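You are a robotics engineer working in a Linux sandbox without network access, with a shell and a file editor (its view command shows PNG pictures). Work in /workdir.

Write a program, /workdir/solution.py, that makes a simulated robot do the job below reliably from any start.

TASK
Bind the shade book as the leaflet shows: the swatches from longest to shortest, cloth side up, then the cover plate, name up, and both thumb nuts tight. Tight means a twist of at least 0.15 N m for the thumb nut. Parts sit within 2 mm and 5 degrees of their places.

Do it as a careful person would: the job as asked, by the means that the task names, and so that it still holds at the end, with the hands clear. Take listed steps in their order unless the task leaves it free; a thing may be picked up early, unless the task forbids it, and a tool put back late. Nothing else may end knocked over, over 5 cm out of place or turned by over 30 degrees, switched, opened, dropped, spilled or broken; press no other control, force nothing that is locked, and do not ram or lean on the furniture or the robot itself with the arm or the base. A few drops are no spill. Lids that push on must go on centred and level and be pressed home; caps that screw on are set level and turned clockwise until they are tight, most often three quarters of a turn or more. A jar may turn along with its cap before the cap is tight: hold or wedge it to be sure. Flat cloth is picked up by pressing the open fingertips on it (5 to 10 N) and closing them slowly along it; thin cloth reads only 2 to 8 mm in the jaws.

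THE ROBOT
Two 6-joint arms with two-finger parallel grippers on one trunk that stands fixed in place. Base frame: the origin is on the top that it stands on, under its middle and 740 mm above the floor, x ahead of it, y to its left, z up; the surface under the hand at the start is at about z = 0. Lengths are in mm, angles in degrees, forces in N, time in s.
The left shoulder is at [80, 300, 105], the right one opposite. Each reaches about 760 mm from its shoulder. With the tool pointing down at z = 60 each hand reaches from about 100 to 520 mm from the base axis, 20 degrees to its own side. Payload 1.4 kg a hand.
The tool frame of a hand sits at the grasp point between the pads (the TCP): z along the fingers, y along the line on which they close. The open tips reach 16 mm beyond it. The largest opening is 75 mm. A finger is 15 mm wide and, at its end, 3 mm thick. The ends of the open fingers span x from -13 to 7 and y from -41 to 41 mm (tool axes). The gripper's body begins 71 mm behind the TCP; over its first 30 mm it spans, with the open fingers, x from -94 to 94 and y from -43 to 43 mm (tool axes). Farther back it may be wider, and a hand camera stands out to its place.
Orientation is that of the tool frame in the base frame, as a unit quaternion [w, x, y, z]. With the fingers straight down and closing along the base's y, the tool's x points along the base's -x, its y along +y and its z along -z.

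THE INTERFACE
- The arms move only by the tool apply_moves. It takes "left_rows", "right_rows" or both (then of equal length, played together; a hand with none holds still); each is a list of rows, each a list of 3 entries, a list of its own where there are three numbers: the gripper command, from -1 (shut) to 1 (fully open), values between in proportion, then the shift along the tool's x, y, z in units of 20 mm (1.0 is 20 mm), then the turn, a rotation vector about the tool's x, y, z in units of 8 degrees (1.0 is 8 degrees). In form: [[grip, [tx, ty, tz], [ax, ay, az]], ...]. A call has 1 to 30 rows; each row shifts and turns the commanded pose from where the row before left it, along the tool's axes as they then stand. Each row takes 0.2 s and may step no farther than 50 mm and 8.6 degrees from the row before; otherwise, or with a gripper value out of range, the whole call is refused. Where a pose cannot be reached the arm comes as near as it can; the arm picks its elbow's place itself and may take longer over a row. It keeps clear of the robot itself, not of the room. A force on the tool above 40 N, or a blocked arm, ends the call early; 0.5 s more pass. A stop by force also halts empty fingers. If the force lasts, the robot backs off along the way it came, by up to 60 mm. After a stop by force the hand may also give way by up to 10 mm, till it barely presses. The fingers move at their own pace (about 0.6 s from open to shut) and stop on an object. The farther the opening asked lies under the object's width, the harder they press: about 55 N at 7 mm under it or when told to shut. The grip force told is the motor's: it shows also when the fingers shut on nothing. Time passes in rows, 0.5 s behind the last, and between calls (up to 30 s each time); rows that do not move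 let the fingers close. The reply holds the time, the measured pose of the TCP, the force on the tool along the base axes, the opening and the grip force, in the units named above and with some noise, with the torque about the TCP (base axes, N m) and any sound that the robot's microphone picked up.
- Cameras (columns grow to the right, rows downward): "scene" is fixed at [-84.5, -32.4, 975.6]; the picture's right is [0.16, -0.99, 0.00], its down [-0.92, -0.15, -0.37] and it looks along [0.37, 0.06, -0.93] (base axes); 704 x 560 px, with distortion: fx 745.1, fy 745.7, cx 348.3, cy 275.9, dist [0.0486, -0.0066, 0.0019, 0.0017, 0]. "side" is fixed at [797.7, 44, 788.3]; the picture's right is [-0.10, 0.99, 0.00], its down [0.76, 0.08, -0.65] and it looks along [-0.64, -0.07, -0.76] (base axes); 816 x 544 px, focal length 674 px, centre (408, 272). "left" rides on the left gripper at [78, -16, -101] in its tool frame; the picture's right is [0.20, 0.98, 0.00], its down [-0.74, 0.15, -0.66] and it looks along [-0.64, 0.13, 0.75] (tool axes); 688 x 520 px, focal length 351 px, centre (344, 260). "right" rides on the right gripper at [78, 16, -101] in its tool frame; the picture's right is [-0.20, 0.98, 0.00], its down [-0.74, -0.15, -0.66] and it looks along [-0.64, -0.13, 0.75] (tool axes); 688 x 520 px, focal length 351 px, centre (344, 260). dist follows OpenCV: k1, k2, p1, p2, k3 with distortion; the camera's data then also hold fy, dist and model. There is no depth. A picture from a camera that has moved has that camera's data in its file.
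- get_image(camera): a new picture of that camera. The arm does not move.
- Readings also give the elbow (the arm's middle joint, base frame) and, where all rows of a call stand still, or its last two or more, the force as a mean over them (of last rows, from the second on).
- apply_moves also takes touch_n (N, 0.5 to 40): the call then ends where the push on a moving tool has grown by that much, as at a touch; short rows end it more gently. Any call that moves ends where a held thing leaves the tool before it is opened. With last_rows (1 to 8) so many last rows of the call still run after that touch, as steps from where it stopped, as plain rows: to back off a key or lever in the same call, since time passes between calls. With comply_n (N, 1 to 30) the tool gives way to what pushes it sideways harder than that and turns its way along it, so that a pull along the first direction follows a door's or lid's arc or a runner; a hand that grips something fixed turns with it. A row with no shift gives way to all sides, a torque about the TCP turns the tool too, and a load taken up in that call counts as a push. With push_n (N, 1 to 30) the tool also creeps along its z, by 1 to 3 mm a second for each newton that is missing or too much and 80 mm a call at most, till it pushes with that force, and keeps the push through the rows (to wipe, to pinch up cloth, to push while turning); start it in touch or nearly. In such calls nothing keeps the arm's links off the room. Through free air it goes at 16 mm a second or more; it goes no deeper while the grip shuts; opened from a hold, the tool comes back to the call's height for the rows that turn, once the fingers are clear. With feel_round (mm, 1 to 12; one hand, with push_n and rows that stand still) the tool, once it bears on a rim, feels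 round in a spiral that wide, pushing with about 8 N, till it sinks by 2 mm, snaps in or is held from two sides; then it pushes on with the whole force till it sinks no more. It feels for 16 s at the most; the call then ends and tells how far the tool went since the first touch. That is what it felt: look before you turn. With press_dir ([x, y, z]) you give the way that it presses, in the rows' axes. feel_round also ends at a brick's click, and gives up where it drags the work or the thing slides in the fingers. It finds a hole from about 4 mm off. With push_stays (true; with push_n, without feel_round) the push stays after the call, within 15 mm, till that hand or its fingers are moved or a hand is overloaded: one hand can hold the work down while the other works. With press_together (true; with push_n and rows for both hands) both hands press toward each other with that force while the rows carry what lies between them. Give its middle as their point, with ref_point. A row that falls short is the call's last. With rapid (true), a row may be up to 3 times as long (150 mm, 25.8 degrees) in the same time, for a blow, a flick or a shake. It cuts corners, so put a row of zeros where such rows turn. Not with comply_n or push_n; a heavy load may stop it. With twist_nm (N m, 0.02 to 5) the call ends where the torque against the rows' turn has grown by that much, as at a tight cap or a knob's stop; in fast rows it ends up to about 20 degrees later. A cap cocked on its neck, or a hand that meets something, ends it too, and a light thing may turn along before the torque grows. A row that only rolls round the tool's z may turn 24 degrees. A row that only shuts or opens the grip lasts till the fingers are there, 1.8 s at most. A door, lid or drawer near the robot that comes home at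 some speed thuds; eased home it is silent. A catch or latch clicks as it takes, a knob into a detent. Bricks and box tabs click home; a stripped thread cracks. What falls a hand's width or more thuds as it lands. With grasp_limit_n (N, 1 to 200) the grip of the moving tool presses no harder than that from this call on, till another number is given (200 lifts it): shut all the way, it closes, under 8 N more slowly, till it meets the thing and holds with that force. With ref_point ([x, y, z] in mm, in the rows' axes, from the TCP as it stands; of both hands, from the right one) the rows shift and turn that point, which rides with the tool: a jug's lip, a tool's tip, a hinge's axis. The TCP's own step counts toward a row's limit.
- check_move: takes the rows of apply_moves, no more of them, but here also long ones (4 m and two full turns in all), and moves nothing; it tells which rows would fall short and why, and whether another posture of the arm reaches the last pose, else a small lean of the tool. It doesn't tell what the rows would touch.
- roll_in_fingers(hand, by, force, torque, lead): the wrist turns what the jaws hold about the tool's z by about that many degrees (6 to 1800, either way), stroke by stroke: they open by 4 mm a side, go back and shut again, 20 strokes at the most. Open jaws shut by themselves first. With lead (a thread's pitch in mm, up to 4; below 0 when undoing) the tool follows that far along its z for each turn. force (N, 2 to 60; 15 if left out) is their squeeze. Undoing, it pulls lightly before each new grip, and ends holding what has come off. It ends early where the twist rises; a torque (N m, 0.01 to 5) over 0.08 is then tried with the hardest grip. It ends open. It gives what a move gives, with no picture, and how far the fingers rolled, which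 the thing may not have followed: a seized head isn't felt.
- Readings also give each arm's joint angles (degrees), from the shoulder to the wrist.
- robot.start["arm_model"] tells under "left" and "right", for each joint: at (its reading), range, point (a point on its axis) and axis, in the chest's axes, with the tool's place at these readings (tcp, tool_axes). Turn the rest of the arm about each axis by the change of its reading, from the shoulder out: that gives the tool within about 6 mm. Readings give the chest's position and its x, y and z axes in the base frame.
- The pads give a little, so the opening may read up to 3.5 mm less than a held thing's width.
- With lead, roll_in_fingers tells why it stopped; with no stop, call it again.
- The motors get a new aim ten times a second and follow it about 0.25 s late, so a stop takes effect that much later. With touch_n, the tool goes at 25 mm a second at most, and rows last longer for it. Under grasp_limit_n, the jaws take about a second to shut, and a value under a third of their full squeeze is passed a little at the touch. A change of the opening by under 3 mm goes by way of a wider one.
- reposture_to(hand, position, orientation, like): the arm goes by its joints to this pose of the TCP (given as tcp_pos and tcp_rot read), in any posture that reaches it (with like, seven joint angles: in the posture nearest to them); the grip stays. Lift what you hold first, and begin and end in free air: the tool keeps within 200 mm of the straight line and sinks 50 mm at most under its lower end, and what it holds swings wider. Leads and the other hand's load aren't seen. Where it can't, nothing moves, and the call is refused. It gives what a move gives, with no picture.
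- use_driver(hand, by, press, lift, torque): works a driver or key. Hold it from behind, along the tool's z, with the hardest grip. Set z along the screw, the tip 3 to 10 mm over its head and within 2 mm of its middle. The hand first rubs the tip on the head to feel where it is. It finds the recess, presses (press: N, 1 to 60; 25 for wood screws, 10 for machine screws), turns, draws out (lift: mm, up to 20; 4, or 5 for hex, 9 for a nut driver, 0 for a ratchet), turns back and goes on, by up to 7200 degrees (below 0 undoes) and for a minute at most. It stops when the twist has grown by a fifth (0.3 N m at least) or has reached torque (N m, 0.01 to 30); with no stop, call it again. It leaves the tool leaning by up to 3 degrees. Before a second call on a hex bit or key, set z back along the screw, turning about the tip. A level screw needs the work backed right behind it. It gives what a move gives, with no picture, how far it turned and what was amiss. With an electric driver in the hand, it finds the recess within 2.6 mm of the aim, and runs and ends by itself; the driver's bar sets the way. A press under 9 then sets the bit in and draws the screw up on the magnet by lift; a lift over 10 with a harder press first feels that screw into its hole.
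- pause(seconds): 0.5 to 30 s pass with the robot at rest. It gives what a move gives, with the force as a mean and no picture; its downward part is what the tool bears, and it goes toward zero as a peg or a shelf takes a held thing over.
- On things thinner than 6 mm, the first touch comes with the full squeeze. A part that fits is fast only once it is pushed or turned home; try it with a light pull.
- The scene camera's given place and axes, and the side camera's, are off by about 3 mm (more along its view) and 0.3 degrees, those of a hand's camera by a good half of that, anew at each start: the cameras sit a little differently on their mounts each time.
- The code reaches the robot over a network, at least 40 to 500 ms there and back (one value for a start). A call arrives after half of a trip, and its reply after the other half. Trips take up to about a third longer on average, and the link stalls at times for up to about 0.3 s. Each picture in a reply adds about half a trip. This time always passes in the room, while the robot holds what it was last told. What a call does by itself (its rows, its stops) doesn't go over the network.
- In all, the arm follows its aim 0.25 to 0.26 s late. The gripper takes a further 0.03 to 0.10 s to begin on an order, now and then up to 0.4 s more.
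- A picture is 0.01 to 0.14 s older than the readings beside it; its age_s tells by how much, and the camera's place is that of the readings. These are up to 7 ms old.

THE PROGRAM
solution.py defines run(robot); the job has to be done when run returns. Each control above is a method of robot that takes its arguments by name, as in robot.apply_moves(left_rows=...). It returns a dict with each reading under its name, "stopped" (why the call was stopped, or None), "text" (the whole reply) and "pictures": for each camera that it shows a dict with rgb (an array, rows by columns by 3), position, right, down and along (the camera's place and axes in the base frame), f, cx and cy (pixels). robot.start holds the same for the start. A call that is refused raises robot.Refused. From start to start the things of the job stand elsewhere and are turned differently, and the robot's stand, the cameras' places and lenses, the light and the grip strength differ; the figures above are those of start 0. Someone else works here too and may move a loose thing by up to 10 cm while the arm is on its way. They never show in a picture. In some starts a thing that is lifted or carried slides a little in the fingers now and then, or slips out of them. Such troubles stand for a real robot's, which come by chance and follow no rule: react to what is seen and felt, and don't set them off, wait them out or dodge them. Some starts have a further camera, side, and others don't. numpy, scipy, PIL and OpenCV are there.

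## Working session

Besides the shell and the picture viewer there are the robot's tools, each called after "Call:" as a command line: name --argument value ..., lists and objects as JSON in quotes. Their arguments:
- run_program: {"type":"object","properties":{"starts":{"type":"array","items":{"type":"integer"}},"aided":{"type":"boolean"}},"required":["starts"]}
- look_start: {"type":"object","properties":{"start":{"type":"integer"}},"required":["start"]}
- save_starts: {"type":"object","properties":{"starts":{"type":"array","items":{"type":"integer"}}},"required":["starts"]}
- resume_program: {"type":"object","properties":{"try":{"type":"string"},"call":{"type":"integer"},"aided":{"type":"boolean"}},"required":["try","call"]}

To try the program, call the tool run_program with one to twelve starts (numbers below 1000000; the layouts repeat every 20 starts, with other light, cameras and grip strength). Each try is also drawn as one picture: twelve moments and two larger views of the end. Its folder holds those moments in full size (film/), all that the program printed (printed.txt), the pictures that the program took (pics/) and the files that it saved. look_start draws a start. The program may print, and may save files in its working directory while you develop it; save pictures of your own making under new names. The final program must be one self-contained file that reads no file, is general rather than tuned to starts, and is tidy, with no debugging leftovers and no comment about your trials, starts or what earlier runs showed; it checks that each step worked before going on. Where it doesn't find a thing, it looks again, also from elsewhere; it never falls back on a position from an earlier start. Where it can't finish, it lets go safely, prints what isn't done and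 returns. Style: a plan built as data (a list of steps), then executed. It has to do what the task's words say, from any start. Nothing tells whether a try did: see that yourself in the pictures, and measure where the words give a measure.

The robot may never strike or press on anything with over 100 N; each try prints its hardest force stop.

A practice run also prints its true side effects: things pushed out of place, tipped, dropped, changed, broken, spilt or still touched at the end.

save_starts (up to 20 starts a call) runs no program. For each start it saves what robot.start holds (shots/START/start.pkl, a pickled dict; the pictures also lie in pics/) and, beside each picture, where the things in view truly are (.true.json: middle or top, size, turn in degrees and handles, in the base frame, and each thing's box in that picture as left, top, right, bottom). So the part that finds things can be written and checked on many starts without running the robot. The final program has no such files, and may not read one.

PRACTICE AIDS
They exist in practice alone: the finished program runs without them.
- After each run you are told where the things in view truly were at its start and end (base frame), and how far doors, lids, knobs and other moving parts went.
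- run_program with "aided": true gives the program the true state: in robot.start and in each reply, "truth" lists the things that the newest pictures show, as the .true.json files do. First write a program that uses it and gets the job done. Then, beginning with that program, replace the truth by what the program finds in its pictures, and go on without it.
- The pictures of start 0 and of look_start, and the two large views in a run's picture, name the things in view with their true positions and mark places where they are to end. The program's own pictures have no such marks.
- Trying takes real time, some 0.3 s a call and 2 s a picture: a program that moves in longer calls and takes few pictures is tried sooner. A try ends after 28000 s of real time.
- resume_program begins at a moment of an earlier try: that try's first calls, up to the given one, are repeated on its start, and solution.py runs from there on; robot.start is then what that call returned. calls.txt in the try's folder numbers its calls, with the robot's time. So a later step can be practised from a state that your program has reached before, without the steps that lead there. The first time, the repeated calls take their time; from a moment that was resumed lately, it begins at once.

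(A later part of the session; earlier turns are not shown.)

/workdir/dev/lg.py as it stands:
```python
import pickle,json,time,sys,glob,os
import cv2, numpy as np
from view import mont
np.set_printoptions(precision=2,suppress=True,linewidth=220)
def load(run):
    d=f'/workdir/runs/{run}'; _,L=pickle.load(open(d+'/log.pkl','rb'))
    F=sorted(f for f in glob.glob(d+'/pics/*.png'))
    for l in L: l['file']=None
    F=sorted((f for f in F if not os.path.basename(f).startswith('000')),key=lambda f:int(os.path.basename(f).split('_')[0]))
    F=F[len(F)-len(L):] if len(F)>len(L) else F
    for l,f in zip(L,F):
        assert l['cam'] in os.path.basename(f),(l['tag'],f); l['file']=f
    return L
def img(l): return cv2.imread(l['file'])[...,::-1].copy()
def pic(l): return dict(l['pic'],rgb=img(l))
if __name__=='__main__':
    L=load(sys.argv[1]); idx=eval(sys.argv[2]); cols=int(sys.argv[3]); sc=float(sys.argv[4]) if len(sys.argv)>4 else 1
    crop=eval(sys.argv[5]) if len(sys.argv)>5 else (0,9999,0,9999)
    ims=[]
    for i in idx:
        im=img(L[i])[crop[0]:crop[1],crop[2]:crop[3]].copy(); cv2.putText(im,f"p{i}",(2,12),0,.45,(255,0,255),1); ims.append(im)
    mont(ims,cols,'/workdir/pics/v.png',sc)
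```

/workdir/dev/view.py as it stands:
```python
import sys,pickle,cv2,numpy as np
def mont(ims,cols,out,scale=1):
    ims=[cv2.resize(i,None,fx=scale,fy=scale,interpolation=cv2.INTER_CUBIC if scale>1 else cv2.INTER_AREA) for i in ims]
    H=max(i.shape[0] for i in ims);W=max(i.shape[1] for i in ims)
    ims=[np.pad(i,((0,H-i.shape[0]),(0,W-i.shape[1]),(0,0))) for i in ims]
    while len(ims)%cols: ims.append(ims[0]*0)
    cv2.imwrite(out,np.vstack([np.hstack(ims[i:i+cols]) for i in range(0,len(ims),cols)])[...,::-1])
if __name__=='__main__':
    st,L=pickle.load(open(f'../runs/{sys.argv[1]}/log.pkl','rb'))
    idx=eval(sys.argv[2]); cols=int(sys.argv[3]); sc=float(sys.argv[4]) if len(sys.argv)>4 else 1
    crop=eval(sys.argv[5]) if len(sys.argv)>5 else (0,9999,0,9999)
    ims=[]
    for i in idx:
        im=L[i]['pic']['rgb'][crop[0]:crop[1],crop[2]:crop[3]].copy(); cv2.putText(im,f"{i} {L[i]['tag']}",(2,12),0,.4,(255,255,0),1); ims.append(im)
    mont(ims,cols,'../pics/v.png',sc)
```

Call:
run_program --starts '[80,81,82,83,84,85,86,87]' --aided true

```text
start 80: the program ran to its end; ended at 497 s after 164 calls; force stops 0; side effects: none; picture: runs/019_start80/film.png
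truly, at the start (base frame, mm): blue swatch middle [287.0, -160.0, 22.0], turned -90.0 degrees; red swatch middle [298.0, 310.0, 22.0], turned -90.0 degrees; green swatch middle [309.0, 130.0, 22.0], turned -90.0 degrees; black swatch middle [355.0, 220.0, 22.0], turned -90.0 degrees; yellow swatch middle [366.0, -70.0, 22.0], turned -90.0 degrees; pink swatch middle [206.0, -70.0, 22.0], turned -90.0 degrees; teal swatch middle [197.0, 220.0, 22.0], turned -90.0 degrees; cover plate middle [374.0, -250.0, 22.0], turned -90.0 degrees; thumb nut middle [132.0, -217.0, 18.0], turned 0.0 degrees; thumb nut middle [282.0, -314.0, 12.0], turned 176.0 degrees; shade book leaflet middle [572.0, 47.0, 133.0], turned -90.0 degrees; shade book back middle [285.0, 30.0, 34.0], turned -90.0 degrees; shade book board middle [290.0, 30.0, 10.0], turned -90.0 degrees
truly, at the end (base frame, mm): blue swatch middle [315.0, 271.0, 34.0], turned -92.0 degrees; red swatch middle [311.0, 302.0, 36.0], turned -91.0 degrees; green swatch middle [309.0, 130.0, 22.0], turned -90.0 degrees; black swatch middle [355.0, 221.0, 22.0], turned -91.0 degrees; yellow swatch middle [366.0, -70.0, 22.0], turned -90.0 degrees; pink swatch middle [206.0, -70.0, 22.0], turned -90.0 degrees; teal swatch middle [197.0, 220.0, 22.0], turned -90.0 degrees; cover plate middle [374.0, -250.0, 22.0], turned -90.0 degrees; thumb nut middle [132.0, -217.0, 18.0], turned 1.0 degrees; thumb nut middle [282.0, -314.0, 12.0], turned 176.0 degrees; shade book back middle [298.0, 303.0, 43.0], turned -91.0 degrees; shade book board middle [290.0, 30.0, 10.0], turned -90.0 degrees
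bind blue - dropped on purpose
bind blue - no hand can get at the blue plate
bind blue - no hand can get at the blue plate
bind blue - no hand can get at the blue plate
bind blue - no hand can get at the blue plate
bind blue - no hand can get at the blue plate
bind blue - no hand can get at the blue plate
bind blue - no hand can get at the blue plate
FAILED ('bind', 'blue')
bind red - dropped on purpose
bind red - the fingers missed the red plate
bind red - the fingers missed the red plate
bind red - the fingers missed the red plate
bind red - the fingers missed the red plate
bind red - the fingers missed the red plate
bind red - the red plate is not where it was
bind red - the fingers missed the red plate
FAILED ('bind', 'red')

start 81: the program ran to its end; ended at 656 s after 300 calls; force stops 0; side effects: none; picture: runs/019_start81/film.png
truly, at the start (base frame, mm): blue swatch middle [287.0, -210.0, 22.0], turned -90.0 degrees; red swatch middle [298.0, 260.0, 22.0], turned -90.0 degrees; green swatch middle [309.0, 80.0, 22.0], turned -90.0 degrees; black swatch middle [355.0, 170.0, 22.0], turned -90.0 degrees; yellow swatch middle [366.0, -120.0, 22.0], turned -90.0 degrees; pink swatch middle [206.0, -120.0, 22.0], turned -90.0 degrees; teal swatch middle [197.0, 170.0, 22.0], turned -90.0 degrees; cover plate middle [374.0, -300.0, 22.0], turned -90.0 degrees; thumb nut middle [270.0, -364.0, 7.0], turned 61.0 degrees; thumb nut middle [184.0, -398.0, 7.0], turned 85.0 degrees; shade book leaflet middle [568.0, -44.0, 133.0], turned -91.0 degrees; shade book back middle [285.0, -20.0, 34.0], turned -90.0 degrees; shade book board middle [290.0, -20.0, 10.0], turned -90.0 degrees
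truly, at the end (base frame, mm): blue swatch middle [287.0, -18.0, 24.0], turned -91.0 degrees; red swatch middle [298.0, -20.0, 27.0], turned -90.0 degrees; green swatch middle [309.0, -19.0, 30.0], turned -90.0 degrees; black swatch middle [320.0, -19.0, 33.0], turned -90.0 degrees; yellow swatch middle [331.0, -19.0, 36.0], turned -90.0 degrees; pink swatch middle [343.0, -19.0, 39.0], turned -89.0 degrees; teal swatch middle [353.0, -19.0, 42.0], turned -90.0 degrees; cover plate middle [392.0, -254.0, 13.0], turned -91.0 degrees; thumb nut middle [270.0, -364.0, 7.0], turned 61.0 degrees; thumb nut middle [184.0, -398.0, 7.0], turned 85.0 degrees; shade book back middle [285.0, -19.0, 34.0], turned -90.0 degrees; shade book board middle [290.0, -20.0, 10.0], turned -90.0 degrees
bind blue - dropped on purpose
bind blue - stopped in row 10 (right hand): the held thing left the tool; the commanded pose is now the measured one
bind red - dropped on purpose
bind green - dropped on purpose
bind green - the fingers missed the green plate
bind black - dropped on purpose
bind yellow - dropped on purpose
bind pink - dropped on purpose
bind teal - dropped on purpose
bind cover - dropped on purpose
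bind cover - no hand can get at the cover plate
bind cover - no hand can get at the cover plate
bind cover - no hand can get at the cover plate
bind cover - no hand can get at the cover plate
bind cover - no hand can get at the cover plate
bind cover - no hand can get at the cover plate
bind cover - no hand can get at the cover plate
FAILED ('bind', 'cover')

start 82: the program ran to its end; ended at 813 s after 299 calls; force stops 0; side effects: none; picture: runs/019_start82/film.png
truly, at the start (base frame, mm): blue swatch middle [337.0, -110.0, 22.0], turned -90.0 degrees; red swatch middle [348.0, 360.0, 22.0], turned -90.0 degrees; green swatch middle [359.0, 180.0, 22.0], turned -90.0 degrees; black swatch middle [405.0, 270.0, 22.0], turned -90.0 degrees; yellow swatch middle [416.0, -20.0, 22.0], turned -90.0 degrees; pink swatch middle [256.0, -20.0, 22.0], turned -90.0 degrees; teal swatch middle [247.0, 270.0, 22.0], turned -90.0 degrees; cover plate middle [424.0, -200.0, 22.0], turned -90.0 degrees; thumb nut middle [401.0, -294.0, 7.0], turned 12.0 degrees; thumb nut middle [254.0, -276.0, 7.0], turned -8.0 degrees; shade book back middle [335.0, 80.0, 34.0], turned -90.0 degrees; shade book board middle [340.0, 80.0, 10.0], turned -90.0 degrees; shade book leaflet middle [623.0, 84.0, 133.0], turned -90.0 degrees
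truly, at the end (base frame, mm): blue swatch middle [337.0, 79.0, 24.0], turned -90.0 degrees; red swatch middle [349.0, 78.0, 27.0], turned -89.0 degrees; green swatch middle [299.0, 475.0, 7.0], turned -60.0 degrees; black swatch middle [370.0, 79.0, 30.0], turned -90.0 degrees; yellow swatch middle [381.0, 79.0, 33.0], turned -90.0 degrees; pink swatch middle [392.0, 78.0, 36.0], turned -90.0 degrees; teal swatch middle [403.0, 79.0, 39.0], turned -91.0 degrees; cover plate middle [414.0, 79.0, 43.0], turned -90.0 degrees; thumb nut middle [401.0, -294.0, 7.0], turned 12.0 degrees; thumb nut middle [254.0, -276.0, 7.0], turned -8.0 degrees; shade book back middle [335.0, 79.0, 34.0], turned -90.0 degrees; shade book board middle [340.0, 80.0, 10.0], turned -90.0 degrees
bind blue - dropped on purpose
bind red - dropped on purpose
bind green - dropped on purpose
bind green - the fingers missed the green plate
bind green - the fingers missed the green plate
bind green - the fingers missed the green plate
bind green - the fingers missed the green plate
bind green - stopped in row 5 (right hand): the arm was blocked (forearm on something outside); the commanded pose is now the measured one
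bind green - stopped in row 4 (right hand): the arm was blocked (forearm on something outside); the commanded pose is now the measured one
bind green - stopped in row 4 (right hand): the arm was blocked (forearm on something outside); the commanded pose is now the measured one
FAILED ('bind', 'green')
bind black - dropped on purpose
bind yellow - dropped on purpose
bind pink - dropped on purpose
bind teal - dropped on purpose
bind cover - dropped on purpose
bind cover - no hand can get at the cover plate

start 83: the program ran to its end; ended at 530 s after 213 calls; force stops 0; side effects: none; picture: runs/019_start83/film.png
truly, at the start (base frame, mm): blue swatch middle [337.0, -210.0, 22.0], turned -90.0 degrees; red swatch middle [348.0, 260.0, 22.0], turned -90.0 degrees; green swatch middle [359.0, 80.0, 22.0], turned -90.0 degrees; black swatch middle [405.0, 170.0, 22.0], turned -90.0 degrees; yellow swatch middle [416.0, -120.0, 22.0], turned -90.0 degrees; pink swatch middle [256.0, -120.0, 22.0], turned -90.0 degrees; teal swatch middle [247.0, 170.0, 22.0], turned -90.0 degrees; cover plate middle [424.0, -300.0, 22.0], turned -90.0 degrees; thumb nut middle [197.0, -362.0, 9.0], turned -28.0 degrees; thumb nut middle [334.0, -397.0, 7.0], turned -140.0 degrees; shade book back middle [335.0, -20.0, 34.0], turned -90.0 degrees; shade book board middle [340.0, -20.0, 10.0], turned -90.0 degrees; shade book leaflet middle [619.0, -48.0, 133.0], turned -90.0 degrees
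truly, at the end (base frame, mm): blue swatch middle [336.0, -20.0, 24.0], turned -90.0 degrees; red swatch middle [347.0, -20.0, 27.0], turned -90.0 degrees; green swatch middle [358.0, -20.0, 30.0], turned -89.0 degrees; black swatch middle [369.0, -19.0, 33.0], turned -90.0 degrees; yellow swatch middle [380.0, -19.0, 36.0], turned -90.0 degrees; pink swatch middle [391.0, -20.0, 39.0], turned -90.0 degrees; teal swatch middle [402.0, -19.0, 42.0], turned -90.0 degrees; cover plate middle [413.0, -20.0, 46.0], turned -90.0 degrees; thumb nut middle [197.0, -362.0, 9.0], turned -28.0 degrees; thumb nut middle [334.0, -397.0, 7.0], turned -140.0 degrees; shade book back middle [334.0, -20.0, 34.0], turned -90.0 degrees; shade book board middle [340.0, -20.0, 10.0], turned -90.0 degrees
bind blue - dropped on purpose
bind red - dropped on purpose
bind green - dropped on purpose
bind black - dropped on purpose
bind yellow - dropped on purpose
bind pink - dropped on purpose
bind teal - dropped on purpose
bind cover - dropped on purpose
bind cover - no hand can get at the cover plate
bind cover - no hand can get at the cover plate

start 84: the program ran to its end; ended at 607 s after 279 calls; force stops 0; side effects: none; picture: runs/019_start84/film.png
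truly, at the start (base frame, mm): blue swatch middle [337.0, -210.0, 22.0], turned -90.0 degrees; red swatch middle [348.0, 260.0, 22.0], turned -90.0 degrees; green swatch middle [359.0, 80.0, 22.0], turned -90.0 degrees; black swatch middle [405.0, 170.0, 22.0], turned -90.0 degrees; yellow swatch middle [416.0, -120.0, 22.0], turned -90.0 degrees; pink swatch middle [256.0, -120.0, 22.0], turned -90.0 degrees; teal swatch middle [247.0, 170.0, 22.0], turned -90.0 degrees; cover plate middle [424.0, -300.0, 22.0], turned -90.0 degrees; thumb nut middle [182.0, -365.0, 7.0], turned -58.0 degrees; thumb nut middle [279.0, -370.0, 7.0], turned -141.0 degrees; shade book back middle [335.0, -20.0, 34.0], turned -90.0 degrees; shade book board middle [340.0, -20.0, 10.0], turned -90.0 degrees; shade book leaflet middle [623.0, -19.0, 133.0], turned -90.0 degrees
truly, at the end (base frame, mm): blue swatch middle [337.0, -22.0, 24.0], turned -89.0 degrees; red swatch middle [347.0, -21.0, 27.0], turned -89.0 degrees; green swatch middle [358.0, -22.0, 30.0], turned -89.0 degrees; black swatch middle [369.0, -21.0, 33.0], turned -90.0 degrees; yellow swatch middle [380.0, -21.0, 36.0], turned -90.0 degrees; pink swatch middle [391.0, -21.0, 39.0], turned -90.0 degrees; teal swatch middle [399.0, 23.0, 30.0], turned -90.0 degrees; cover plate middle [414.0, -20.0, 47.0], turned -90.0 degrees; thumb nut middle [182.0, -365.0, 7.0], turned -58.0 degrees; thumb nut middle [279.0, -370.0, 7.0], turned -141.0 degrees; shade book back middle [335.0, -21.0, 34.0], turned -90.0 degrees
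bind blue - dropped on purpose
bind red - dropped on purpose
bind green - dropped on purpose
bind black - dropped on purpose
bind yellow - dropped on purpose
bind pink - dropped on purpose
bind teal - dropped on purpose
bind teal - no hand can get at the teal plate
bind teal - no hand can get at the teal plate
bind teal - no hand can get at the teal plate
bind teal - no hand can get at the teal plate
bind teal - no hand can get at the teal plate
bind teal - no hand can get at the teal plate
bind teal - no hand can get at the teal plate
FAILED ('bind', 'teal')
bind cover - dropped on purpose
bind cover - no hand can get at the cover plate
bind cover - no hand can get at the cover plate

start 85: the program ran to its end; ended at 819 s after 344 calls; force stops 2, the hardest at 40 N; side effects: none; picture: runs/019_start85/film.png
truly, at the start (base frame, mm): blue swatch middle [337.0, -110.0, 22.0], turned -90.0 degrees; red swatch middle [348.0, 360.0, 22.0], turned -90.0 degrees; green swatch middle [359.0, 180.0, 22.0], turned -90.0 degrees; black swatch middle [405.0, 270.0, 22.0], turned -90.0 degrees; yellow swatch middle [416.0, -20.0, 22.0], turned -90.0 degrees; pink swatch middle [256.0, -20.0, 22.0], turned -90.0 degrees; teal swatch middle [247.0, 270.0, 22.0], turned -90.0 degrees; cover plate middle [424.0, -200.0, 22.0], turned -90.0 degrees; thumb nut middle [161.0, -198.0, 7.0], turned 123.0 degrees; thumb nut middle [158.0, -257.0, 7.0], turned -28.0 degrees; shade book back middle [335.0, 80.0, 34.0], turned -90.0 degrees; shade book board middle [340.0, 80.0, 10.0], turned -90.0 degrees; shade book leaflet middle [615.0, 80.0, 133.0], turned -90.0 degrees
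truly, at the end (base frame, mm): blue swatch middle [337.0, 80.0, 24.0], turned -89.0 degrees; red swatch middle [348.0, 81.0, 27.0], turned -90.0 degrees; green swatch middle [359.0, 81.0, 30.0], turned -90.0 degrees; black swatch middle [370.0, 81.0, 33.0], turned -90.0 degrees; yellow swatch middle [381.0, 81.0, 36.0], turned -90.0 degrees; pink swatch middle [392.0, 81.0, 39.0], turned -90.0 degrees; teal swatch middle [403.0, 81.0, 42.0], turned -90.0 degrees; cover plate middle [416.0, 34.0, 31.0], turned -90.0 degrees; thumb nut middle [161.0, -198.0, 7.0], turned 123.0 degrees; thumb nut middle [158.0, -257.0, 7.0], turned -28.0 degrees; shade book back middle [335.0, 81.0, 34.0], turned -90.0 degrees; shade book board middle [340.0, 80.0, 10.0], turned -90.0 degrees
bind blue - dropped on purpose
bind red - dropped on purpose
bind green - dropped on purpose
bind black - dropped on purpose
bind yellow - dropped on purpose
bind yellow - the fingers missed the yellow plate
bind yellow - the fingers missed the yellow plate
bind yellow - stopped in row 1 (right hand): the force on the tool passed its limit at 40 N (the readings are from after the stop); the commanded pose is now the measured one
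bind yellow - the fingers missed the yellow plate
bind yellow - the fingers missed the yellow plate
bind pink - dropped on purpose
bind teal - dropped on purpose
bind cover - dropped on purpose
bind cover - stopped in row 4 (right hand): the arm was blocked (forearm on something outside); the commanded pose is now the measured one
bind cover - stopped in row 4 (right hand): the arm was blocked (forearm on something outside); the commanded pose is now the measured one
bind cover - stopped in row 4 (right hand): the arm was blocked (forearm on something outside); the commanded pose is now the measured one
bind cover - stopped in row 4 (right hand): the force on the tool passed its limit at 40 N (the readings are from after the stop); the commanded pose is now the measured one
bind cover - stopped in row 4 (right hand): the arm was blocked (forearm on something outside); the commanded pose is now the measured one
bind cover - stopped in row 4 (right hand): the arm was blocked (forearm on something outside); the commanded pose is now the measured one
bind cover - stopped in row 4 (right hand): the arm was blocked (forearm on something outside); the commanded pose is now the measured one
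FAILED ('bind', 'cover')

start 86: the program ran to its end; ended at 1679 s after 533 calls; force stops 0; side effects: none; picture: runs/019_start86/film.png
truly, at the start (base frame, mm): blue swatch middle [337.0, -210.0, 22.0], turned -90.0 degrees; red swatch middle [348.0, 260.0, 22.0], turned -90.0 degrees; green swatch middle [359.0, 80.0, 22.0], turned -90.0 degrees; black swatch middle [405.0, 170.0, 22.0], turned -90.0 degrees; yellow swatch middle [416.0, -120.0, 22.0], turned -90.0 degrees; pink swatch middle [256.0, -120.0, 22.0], turned -90.0 degrees; teal swatch middle [247.0, 170.0, 22.0], turned -90.0 degrees; cover plate middle [424.0, -300.0, 22.0], turned -90.0 degrees; thumb nut middle [208.0, -395.0, 7.0], turned -106.0 degrees; thumb nut middle [154.0, -143.0, 7.0], turned 4.0 degrees; shade book back middle [335.0, -20.0, 34.0], turned -90.0 degrees; shade book board middle [340.0, -20.0, 10.0], turned -90.0 degrees; shade book leaflet middle [615.0, -20.0, 133.0], turned -90.0 degrees
truly, at the end (base frame, mm): blue swatch middle [337.0, -20.0, 25.0], turned -89.0 degrees; red swatch middle [255.0, 454.0, 2.0], turned 120.0 degrees; green swatch middle [359.0, -19.0, 28.0], turned -90.0 degrees; black swatch middle [371.0, -20.0, 31.0], turned -89.0 degrees; yellow swatch middle [332.0, -325.0, 39.0], turned 83.0 degrees; pink swatch middle [254.0, -126.0, 22.0], turned -89.0 degrees; teal swatch middle [244.0, 163.0, 22.0], turned -98.0 degrees; cover plate middle [424.0, -300.0, 22.0], turned -90.0 degrees; thumb nut middle [208.0, -395.0, 7.0], turned -106.0 degrees; thumb nut middle [152.0, -123.0, 7.0], turned 62.0 degrees; shade book back middle [335.0, -19.0, 34.0], turned -90.0 degrees; shade book board middle [340.0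, -20.0, 10.0], turned -90.0 degrees
bind blue - dropped on purpose
bind red - dropped on purpose
bind red - the fingers missed the red plate
bind red - the fingers missed the red plate
bind red - the fingers missed the red plate
bind red - the fingers missed the red plate
bind red - the right hand cannot reach [429. 259.  55.]
clearing the right hand - the right hand cannot reach [429. 259.  55.]
clearing the right hand - the right hand cannot reach [429. 259.  55.]
bind red - the right hand cannot reach [315. 259.  52.]
clearing the right hand - the right hand cannot reach [314. 259.  52.]
clearing the right hand - the right hand cannot reach [314. 259.  52.]
bind red - the right hand cannot reach [383. 259.  55.]
clearing the right hand - the right hand cannot reach [383. 259.  55.]
clearing the right hand - the right hand cannot reach [383. 259.  55.]
FAILED ('bind', 'red')
bind green - dropped on purpose
bind black - dropped on purpose
bind yellow - dropped on purpose
bind yellow - the yellow plate is not in sight
bind yellow - the yellow plate is not in sight
bind yellow - the yellow plate is not in sight
bind yellow - the yellow plate is not in sight
bind yellow - the yellow plate is not in sight
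bind yellow - the yellow plate is not in sight
bind yellow - the yellow plate is not in sight
FAILED ('bind', 'yellow')

start 87: the program ran to its end; ended at 719 s after 342 calls; force stops 1, the hardest at 40 N; side effects: none; picture: runs/019_start87/film.png
truly, at the start (base frame, mm): blue swatch middle [337.0, -160.0, 22.0], turned -90.0 degrees; red swatch middle [348.0, 310.0, 22.0], turned -90.0 degrees; green swatch middle [359.0, 130.0, 22.0], turned -90.0 degrees; black swatch middle [405.0, 220.0, 22.0], turned -90.0 degrees; yellow swatch middle [416.0, -70.0, 22.0], turned -90.0 degrees; pink swatch middle [256.0, -70.0, 22.0], turned -90.0 degrees; teal swatch middle [247.0, 220.0, 22.0], turned -90.0 degrees; cover plate middle [424.0, -250.0, 22.0], turned -90.0 degrees; thumb nut middle [164.0, -6.0, 12.0], turned 89.0 degrees; thumb nut middle [211.0, -223.0, 18.0], turned 87.0 degrees; shade book back middle [335.0, 30.0, 34.0], turned -90.0 degrees; shade book board middle [340.0, 30.0, 10.0], turned -90.0 degrees; shade book leaflet middle [616.0, 34.0, 133.0], turned -90.0 degrees
truly, at the end (base frame, mm): blue swatch middle [337.0, 29.0, 24.0], turned -90.0 degrees; red swatch middle [348.0, 30.0, 27.0], turned -90.0 degrees; green swatch middle [359.0, 29.0, 30.0], turned -90.0 degrees; black swatch middle [369.0, 29.0, 33.0], turned -90.0 degrees; yellow swatch middle [381.0, 30.0, 36.0], turned -91.0 degrees; pink swatch middle [391.0, 84.0, 21.0], turned -90.0 degrees; teal swatch middle [403.0, 30.0, 39.0], turned -90.0 degrees; cover plate middle [413.0, 29.0, 43.0], turned -90.0 degrees; thumb nut middle [164.0, -6.0, 12.0], turned 89.0 degrees; thumb nut middle [211.0, -223.0, 18.0], turned 86.0 degrees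; shade book back middle [335.0, 30.0, 34.0], turned -90.0 degrees; shade book board middle [340.0, 30.0, 10.0], turned -90.0 degrees
bind blue - dropped on purpose
bind red - dropped on purpose
bind green - dropped on purpose
bind black - dropped on purpose
bind yellow - dropped on purpose
bind pink - dropped on purpose
bind pink - the fingers missed the pink plate
bind pink - the fingers missed the pink plate
bind pink - the fingers missed the pink plate
bind pink - stopped in row 1 (left hand): the force on the tool passed its limit at 40 N (the readings are from after the stop); the commanded pose is now the measured one
bind pink - the fingers missed the pink plate
bind pink - the fingers missed the pink plate
bind pink - the fingers missed the pink plate
FAILED ('bind', 'pink')
bind teal - dropped on purpose
bind cover - dropped on purpose
```

```bash
cd /workdir/dev; cat > x3.py <<'E'
from lg import *
import re
for run in sorted(glob.glob('../runs/'+sys.argv[1]+'_*')):
    run=os.path.basename(run); L=load(run); out=[l for l in open(f'../runs/{run}/out.txt') if 'CHECK ' not in l]
    print(run)
    for i,l in enumerate(out):
        if ' DROP ' in l:
            name=l.split()[2]; p=int(re.match(r'\[\d+\|p(-?\d+)',l).group(1))+1
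            t=[t for t in L[p]['truth'] if t['name'].startswith(name)]
            j=next((j for j in range(i,len(out)) if 'CHECKPOINT' in out[j] and 'bind' in out[j]),len(out))
            tr=sum('TROUBLE' in x for x in out[i:j])-1; pb=sum('put back' in x for x in out[i:j])
            print('  ',name,'p',p,l.split(name)[1].strip(),'->',[(t['centre'],t['yaw'],t.get('tilt')) for t in t],'troubles',tr,'putback',pb,'FAILED' if any('FAILED' in x for x in out[i:j]) else '')
E
python3 x3.py 019
```

```text
019_start80
   blue p 3 11 14 [352.21  27.55 104.1 ] -> [([303.0, -9.0, 23.0], -90.0, 22)] troubles 7 putback 0 FAILED
   red p 19 1 1 [348.18  27.11  78.42] -> [([298.0, 31.0, 27.0], -91.0, 4)] troubles 7 putback 1 FAILED
019_start81
   blue p 3 10 13 [354.23 -22.1  100.9 ] -> [([303.0, -74.0, 25.0], -88.0, 0)] troubles 1 putback 1 
   red p 17 16 16 [353.32 -20.75  90.7 ] -> [([296.0, -20.0, 49.0], -91.0, 12)] troubles 0 putback 0 
   green p 24 7 11 [353.22 -21.49 106.4 ] -> [([317.0, 56.0, 20.0], -91.0, 14)] troubles 1 putback 1 
   black p 38 9 13 [351.68 -21.68 105.86] -> [([365.0, 53.0, 20.0], -98.0, 5)] troubles 0 putback 0 
   yellow p 45 11 11 [349.93 -20.2   89.46] -> [([331.0, -19.0, 36.0], -90.0, 0)] troubles 0 putback 0 
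   pink p 48 1 1 [351.12 -21.87  83.05] -> [([343.0, -19.0, 39.0], -89.0, 0)] troubles 0 putback 0 
   teal p 51 2 17 [198.91 165.67  95.34] -> [([197.0, 171.0, 22.0], -90.0, 0)] troubles 0 putback 0 
   cover p 59 7 16 [ 386.5  -169.84  102.  ] -> [([392.0, -254.0, 13.0], -91.0, 0)] troubles 7 putback 0 FAILED
019_start82
   blue p 3 6 15 [401.87 -27.87 103.51] -> [([341.0, -107.0, 22.0], -90.0, 0)] troubles 0 putback 0 
   red p 11 11 15 [410.64  85.1  104.78] -> [([374.0, 199.0, 25.0], -93.0, 0)] troubles 0 putback 0 
   green p 18 8 10 [410.07  77.47  92.75] -> [([367.0, 114.0, 27.0], -90.0, 31)] troubles 7 putback 0 FAILED
   black p 34 1 1 [409.02  78.1   79.78] -> [([371.0, 79.0, 31.0], -90.0, 0)] troubles 0 putback 0 
   yellow p 40 15 15 [383.4   74.66  75.17] -> [([376.0, 76.0, 55.0], -89.0, 17)] troubles 0 putback 0 
   pink p 47 6 11 [372.32  48.12 102.32] -> [([258.0, -24.0, 22.0], -90.0, 0)] troubles 0 putback 0 
   teal p 54 6 14 [323.6  207.75  99.59] -> [([253.0, 269.0, 22.0], -90.0, 0)] troubles 0 putback 0 
   cover p 61 10 15 [417.73  60.55 113.49] -> [([454.0, -33.0, 19.0], -86.0, 8)] troubles 1 putback 0 
019_start83
   blue p 3 1 1 [399.51 -20.94  82.29] -> [([337.0, -21.0, 25.0], -89.0, 0)] troubles 0 putback 0 
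   red p 7 6 16 [430.1  168.34 105.6 ] -> [([354.0, 259.0, 22.0], -90.0, 0)] troubles 0 putback 0 
   green p 15 2 11 [402.15  80.07  86.37] -> [([359.0, 80.0, 22.0], -90.0, 0)] troubles 0 putback 0 
   black p 22 8 12 [402.53 -12.95 110.49] -> [([409.0, 93.0, 19.0], -91.0, 4)] troubles 0 putback 0 
   yellow p 30 7 10 [399.05 -20.03 108.09] -> [([409.0, -92.0, 21.0], -89.0, 3)] troubles 0 putback 0 
   pink p 36 7 14 [345.78 -52.74 104.51] -> [([264.0, -113.0, 22.0], -90.0, 0)] troubles 0 putback 0 
   teal p 42 18 18 [395.99 -18.17  86.83] -> [([402.0, -19.0, 42.0], -90.0, 0)] troubles 0 putback 0 
   cover p 45 1 1 [395.89 -20.63  80.21] -> [([413.0, -20.0, 46.0], -90.0, 0)] troubles 2 putback 0 
019_start84
   blue p 3 3 13 [ 402.38 -198.51   93.12] -> [([333.0, -210.0, 22.0], -89.0, 0)] troubles 0 putback 0 
   red p 11 2 15 [403.53 264.94  89.14] -> [([348.0, 260.0, 22.0], -90.0, 0)] troubles 0 putback 0 
   green p 18 6 11 [383.36   7.5  104.32] -> [([364.0, 76.0, 22.0], -90.0, 0)] troubles 0 putback 0 
   black p 25 5 12 [413.26  99.83 104.43] -> [([409.0, 168.0, 22.0], -90.0, 0)] troubles 0 putback 0 
   yellow p 32 5 10 [416.92 -46.06 107.49] -> [([421.0, -118.0, 22.0], -91.0, 0)] troubles 0 putback 0 
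   pink p 39 13 15 [396.89 -11.96  91.51] -> [([382.0, -15.0, 56.0], -91.0, 35)] troubles 0 putback 1 
   teal p 50 15 17 [377.03 -11.4   94.62] -> [([399.0, 16.0, 33.0], -90.0, 48)] troubles 7 putback 0 FAILED
   cover p 65 3 16 [ 410.59 -290.76   91.26] -> [([422.0, -301.0, 22.0], -90.0, 0)] troubles 2 putback 0 
019_start85
   blue p 3 2 15 [ 385.56 -111.38   87.47] -> [([337.0, -111.0, 22.0], -91.0, 0)] troubles 0 putback 0 
   red p 12 2 14 [408.95 360.17  89.42] -> [([348.0, 360.0, 22.0], -90.0, 0)] troubles 0 putback 0 
   green p 19 6 10 [407.13  77.89 105.95] -> [([364.0, 171.0, 22.0], -90.0, 0)] troubles 0 putback 0 
   black p 26 7 12 [421.19 109.47 103.2 ] -> [([404.0, 256.0, 21.0], -91.0, 3)] troubles 0 putback 0 
   yellow p 33 12 13 [384.85  79.24  82.18] -> [([390.0, 38.0, 28.0], -89.0, 34)] troubles 5 putback 1 
   pink p 61 11 12 [407.27  77.94  91.4 ] -> [([381.0, 79.0, 57.0], -88.0, 16)] troubles 0 putback 0 
   teal p 68 1 1 [404.51  80.36  80.83] -> [([403.0, 81.0, 42.0], -90.0, 0)] troubles 0 putback 0 
   cover p 71 1 1 [406.83  76.59  77.19] -> [([416.0, 34.0, 31.0], -90.0, 40)] troubles 7 putback 0 FAILED
019_start86
   blue p 3 3 12 [ 407.87 -205.36   92.19] -> [([334.0, -210.0, 22.0], -90.0, 0)] troubles 0 putback 0 
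   red p 11 14 14 [430.88  70.38  93.76] -> [([384.0, 163.0, 25.0], -95.0, 0)] troubles 13 putback 0 FAILED
   green p 43 1 1 [402.92 -22.47  79.83] -> [([360.0, -19.0, 28.0], -91.0, 0)] troubles 0 putback 0 
   black p 51 8 12 [409.34 -17.13 106.93] -> [([410.0, 93.0, 19.0], -94.0, 5)] troubles 0 putback 0 
   yellow p 59 1 1 [409.29 -23.21  80.76] -> [([300.0, -435.0, 106.0], 157.0, 89)] troubles 7 putback 0 FAILED
019_start87
   blue p 3 7 14 [398.67 -25.74 102.88] -> [([341.0, -147.0, 22.0], -90.0, 0)] troubles 0 putback 0 
   red p 12 4 15 [419.19 282.1  100.76] -> [([352.0, 310.0, 22.0], -90.0, 0)] troubles 0 putback 0 
   green p 20 8 10 [406.31  31.49  95.26] -> [([370.0, 71.0, 25.0], -92.0, 24)] troubles 0 putback 0 
   black p 28 6 12 [432.84  97.44 104.06] -> [([408.0, 218.0, 22.0], -90.0, 0)] troubles 0 putback 0 
   yellow p 36 1 1 [410.54  29.8   89.26] -> [([380.0, 30.0, 36.0], -91.0, 0)] troubles 0 putback 0 
   pink p 39 15 15 [408.25  30.2   87.65] -> [([390.0, 79.0, 27.0], -91.0, 32)] troubles 7 putback 0 FAILED
   teal p 62 2 17 [256.42 220.55  95.13] -> [([245.0, 222.0, 22.0], -90.0, 0)] troubles 0 putback 0 
   cover p 70 11 15 [412.76  26.56 108.99] -> [([450.0, -76.0, 19.0], -91.0, 8)] troubles 0 putback 0 
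```

```bash
cd /workdir/dev; cat > x4.py <<'E'
from lg import *
ims=[]
for run,ps in eval(sys.argv[1]):
    L=load(run)
    for i in ps:
        im=img(L[i]); 
        im=cv2.resize(im,(688,520)); cv2.putText(im,f"{run} p{i}",(2,18),0,.7,(255,0,255),2); ims.append(im)
mont(ims,int(sys.argv[2]),'/workdir/pics/v.png',float(sys.argv[3]))
E
python3 x4.py "[('019_start80',[4,20,21]),('019_start82',[19,20,21]),('019_start84',[51]),('019_start85',[34,35,72]),('019_start87',[40,41]),('019_start81',[60]),('019_start86',[12,13,14])]" 4 0.7; for s in 80:11:22 82:18:30 87:39:50; do IFS=: read a b c <<<$s; echo $a; grep -v "CHECK" ../runs/019_start$a/out.txt | awk -F'[|]' -v b=$b -v c=$c '{p=substr($2,2)+0; if (p>=b && p<=c) print}' | grep -v resync | cut -c1-170 | head -28; done
```

```text
80
[33|p11|102s] spot blue [375.48 -11.4   22.61] [18.92  0.95 -0.11] 11
[36|p12|112s]   look r  [310.2 -27.1  97.5] d [-0.  -0.  -0.1] [-0.  0. -0.] sd [0.12 0.09 0.11] boa50/50 pos45/50 red18/19 gre90/91 bla27/36 yel148/149 tea14/14
[36|p12|112s] inspect 0.95 147.69 [374.67 -11.92  24.  ] [22.32 -0.22 -0.03]
[36|p12|112s] TROUBLE bind ('blue',) no hand can get at the blue plate
[38|p13|119s] spot blue [375.05 -11.42  23.69] [19.91  2.02 -0.24] 17
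[41|p14|130s]   look r  [308.7 -26.9 101.5] d [0.  0.1 0.1] [-0.  -0.   0.1] sd [0.13 0.09 0.12] boa50/50 pos46/50 red17/21 gre95/96 bla28/36 yel148/149 tea22/22
[41|p14|130s] inspect 0.96 148.48 [374.68 -11.96  24.  ] [22.35 -0.2  -0.01]
[41|p14|130s] TROUBLE bind ('blue',) no hand can get at the blue plate
[43|p15|136s] spot blue [375.1  -11.42  23.58] [19.88  2.   -0.24] 17
[46|p16|147s]   look r  [309.2 -27.8  98.9] d [-0.2  0.3 -0.2] [-0.  -0.   0.1] sd [0.12 0.09 0.12] boa49/50 pos49/50 red18/20 gre92/92 bla27/35 yel149/150 tea16/16
[46|p16|147s] inspect 0.96 148.96 [374.72 -12.    24.02] [22.45 -0.22 -0.03]
[46|p16|147s] TROUBLE bind ('blue',) no hand can get at the blue plate
[47|p16|153s] FAILED ('bind', 'blue')
[47|p16|153s] grasp -5.6 left (-8.0, 14) 0.0 (75.0, True, 3.5, 0.0)
[49|p17|158s]   look l  [341.6 303.7  83.5] d [-7.5 -2.6 -2.1] [-0.2  0.2  1.1] sd [0.16 0.12 0.14] boa57/57 red126/129 gre17/17 bla86/90
[51|p18|163s]   look l  [349.4 306.   58. ] d [-0.2 -0.4  0.1] [ 0. -0. -0.] sd [0.12 0.08 0.11] boa53/53 red125/129 bla71/82
[52|p18|165s] closing [-0.95 -0.04 -2.54]
[55|p18|176s] DROP red 1 1 [348.18  27.11  78.42]
[56|p18|177s] TROUBLE bind ('red',) dropped on purpose
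[58|p19|182s] spot red [358.41  26.89  27.72] [-3.58 -0.05 -0.77] 2
[61|p20|192s]   look l  [295.8  46.5 102.3] d [-1.1  3.1 -1.4] [ 0.7 -0.4  0. ] sd [0.12 0.1  0.09] boa58/58 pos50/50 gre122/124 yel126/128 pin98/99
[61|p20|192s] inspect 0.89 130.35 [356.66  28.14  29.82] [-4.45  0.47 -1.05]
[61|p20|192s] grasp 73.58 left (np.float64(-76.0), 14) 0.0 (75.0, np.False_, 2, 0.0)
[63|p21|204s]   look l  [280.   31.6  62.8] d [-0.3 -1.2 -0.2] [ 0.3 -0.1 -0.1] sd [0.08 0.08 0.07] boa52/67 pos50/50 gre62/62 bla66/73 yel49/49 pin36/37
[68|p21|211s] closing [-0.7   1.38  1.89]
[69|p21|217s] TROUBLE bind ('red',) the fingers missed the red plate
[73|p22|225s] spot red [358.22  26.15  28.05] [-4.46  0.11  0.8 ] 2
82
[77|p18|200s] spot green [425.89 113.34  26.74] [-29.97   0.09   0.42] 3
[79|p19|209s]   look l  [366.9 125.7 103.7] d [1.5 1.3 0.6] [ 0.1 -0.2  0.2] sd [0.14 0.15 0.12] boa56/57 pos50/50 bla77/98 yel54/55 pin36/37 cov12/12 red29/56
[79|p19|209s] inspect 0.99 139.27 [424.55 113.44  28.57] [-30.79   0.07   0.2 ]
[79|p19|209s] grasp 129.75 left (-8.0, 0) -2.5 (66, False, -2, np.float64(0.7890262832958577))
[81|p20|230s]   look l  [415.4 133.4  59.6] d [0.6 1.2 1. ] [ 0.2 -0.3  0.1] sd [0.12 0.14 0.11] boa68/72 pos21/25 bla11/13 yel114/120 red24/27
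[87|p20|240s] closing [0.83 4.16 2.78]
[87|p20|240s] TROUBLE bind ('green',) the fingers missed the green plate
[89|p21|245s] spot green [425.91 113.29  26.63] [-29.79   0.09   0.39] 3
[91|p22|254s]   look l  [363.9 125.3 101.8] d [0.4 0.4 0.8] [ 0.1 -0.1  0. ] sd [0.17 0.16 0.1 ] boa53/57 pos49/50 bla89/99 yel53/55 pin38/40 red26/56
[91|p22|254s] inspect 0.99 141.22 [424.52 113.92  28.7 ] [-30.6    0.09   0.27]
[91|p22|254s] grasp 137.36 left (np.float64(-32.0), 14) -2.5 (66, False, -1, np.float64(1.2737936337885714))
[93|p23|275s]   look l  [390.2 132.2  61.2] d [-0.8  0.3 -0.2] [0.3 0.1 0.1] sd [0.18 0.14 0.09] boa65/71 pos22/25 bla12/12 yel117/121 red26/30
[99|p23|285s] closing [-1.4   2.53  2.62]
[100|p23|286s] TROUBLE bind ('green',) the fingers missed the green plate
[102|p24|291s] spot green [426.96 113.88  26.84] [-28.71  -0.28   0.97] 1
[104|p25|300s]   look l  [364.9 125.7 102.7] d [0.7 0.8 0.8] [ 0. -0. -0.] sd [0.15 0.13 0.1 ] boa55/58 pos50/50 bla92/99 yel54/56 pin38/40 red28/59
[104|p25|300s] inspect 0.99 141.14 [425.88 114.69  28.15] [-29.46  -0.02   0.92]
[104|p25|300s] grasp 147.0 left (14.0, 0) -2.5 (66, False, -2, np.float64(0.6122987310697035))
[106|p26|320s]   look l  [440.6 132.7  57.1] d [0.3 0.4 0.4] [ 0.1 -0.2 -0.1] sd [0.08 0.13 0.1 ] boa74/79 pos41/45 bla10/10 yel108/109 red18/26
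[112|p26|330s] closing [0.32 4.2  2.73]
[112|p26|330s] TROUBLE bind ('green',) the fingers missed the green plate
[114|p27|334s] spot green [426.97 113.86  26.95] [-28.74   0.06   1.13] 3
[116|p28|344s]   look l  [365.4 125.2 103.9] d [0.3 0.4 0.6] [ 0. -0. -0.] sd [0.15 0.13 0.1 ] boa53/58 pos50/50 bla91/98 yel54/56 pin38/40 red35/59
[116|p28|344s] inspect 0.99 141.06 [426.03 114.72  28.02] [-29.18  -0.04   0.9 ]
[116|p28|344s] grasp 155.33 left (np.float64(-54.0), 14) -2.5 (66, np.False_, -1, np.float64(1.156512280938017))
[118|p29|366s]   look l  [368.5 131.9  59.7] d [-0.5  1.  -0.5] [0.1 0.1 0. ] sd [0.08 0.19 0.11] boa70/83 bla12/12 yel122/130 red18/35
[124|p29|376s] closing [-1.86  4.36  3.35]
[126|p29|379s] TROUBLE bind ('green',) the fingers missed the green plate
87
[174|p39|340s] spot pink [415.68  80.39  27.53] [-31.98   0.74  -1.1 ] 5
[176|p40|349s]   look l  [370.9  93.4 102.7] d [-0.7 -1.4  0.6] [ 0.1 -0.1 -0.1] sd [0.18 0.2  0.18] boa151/157 pos35/40 cov12/12 bla5/9 yel49/76
[176|p40|349s] inspect 1.0 138.5 [414.84  80.31  28.47] [-31.39   0.3   -1.13]
[176|p40|349s] grasp 134.4 left (-8.0, 0) -2.5 (66, False, -2, np.float64(1.1995077688458302))
[178|p41|362s]   look l  [405.2 102.1  58.3] d [ 0.2  1.2 -0.9] [ 0.2 -0.   0.1] sd [0.27 0.41 0.39] boa120/134 pos17/25 yel29/44
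[180|p42|365s]   look l  [406.1 100.7  58.4] d [-0.1  0.3 -0.1] [ 0.1 -0.   0.1] sd [0.25 0.38 0.37] boa117/133 pos14/25 yel30/43
[186|p42|372s] closing [1.97 3.92 3.4 ]
[186|p42|372s] TROUBLE bind ('pink',) the fingers missed the pink plate
[188|p43|377s] spot pink [415.72  80.39  27.4 ] [-32.02   0.71  -1.1 ] 5
[190|p44|386s]   look l  [372.1  94.  102.9] d [-0.5 -1.1  0.5] [ 0.1 -0.1 -0. ] sd [0.18 0.2  0.18] boa149/155 pos32/35 cov11/11 yel50/77
[190|p44|386s] inspect 1.0 138.34 [414.88  80.3   28.41] [-31.34   0.27  -1.11]
[190|p44|386s] grasp 153.09 left (np.float64(-32.0), 14) -2.5 (66, False, -2, np.float64(1.1899686879622067))
[192|p45|399s]   look l  [383.  101.8  59.1] d [-0.4  0.9 -1.2] [0.1 0.  0.1] sd [0.54 0.5  0.49] boa110/131 pos16/25 yel34/48
[201|p45|408s] closing [-1.09  5.46  4.84]
[201|p45|408s] TROUBLE bind ('pink',) the fingers missed the pink plate
[203|p46|413s] spot pink [415.76  80.37  27.33] [-31.91   0.72  -1.07] 5
[205|p47|422s]   look l  [372.   94.6 105.6] d [ 0.1 -0.3  0.6] [ 0.  -0.1  0.1] sd [0.19 0.19 0.18] boa153/157 pos28/35 cov14/14 yel54/82
[205|p47|422s] inspect 1.0 138.36 [414.73  80.19  28.44] [-31.27   0.26  -1.13]
[205|p47|422s] grasp 158.9 left (np.float64(-54.0), 0) -2.5 (66, np.False_, -2, np.float64(1.2240940083685565))
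[207|p48|436s]   look l  [359.8 101.1  59.2] d [ 0.2  0.5 -0.8] [ 0.2 -0.1  0.1] sd [0.07 0.3  0.24] boa132/160 cov22/23 yel36/54
[216|p48|445s] closing [1.42 4.3  3.73]
[216|p48|445s] TROUBLE bind ('pink',) the fingers missed the pink plate
[218|p49|450s] spot pink [415.73  80.34  27.44] [-31.89   0.73  -1.08] 5
[220|p50|459s]   look l  [371.8  95.3 105.2] d [0.4 0.5 0.7] [ 0.  -0.1  0.2] sd [0.19 0.18 0.18] boa152/157 pos31/34 cov14/14 yel53/81
[220|p50|459s] inspect 1.0 138.5 [414.72  80.09  28.43] [-31.27   0.26  -1.11]
[220|p50|459s] grasp 178.16 left (14.0, 23) -2.5 (66, False, -2, np.float64(1.0624462756129986))
```

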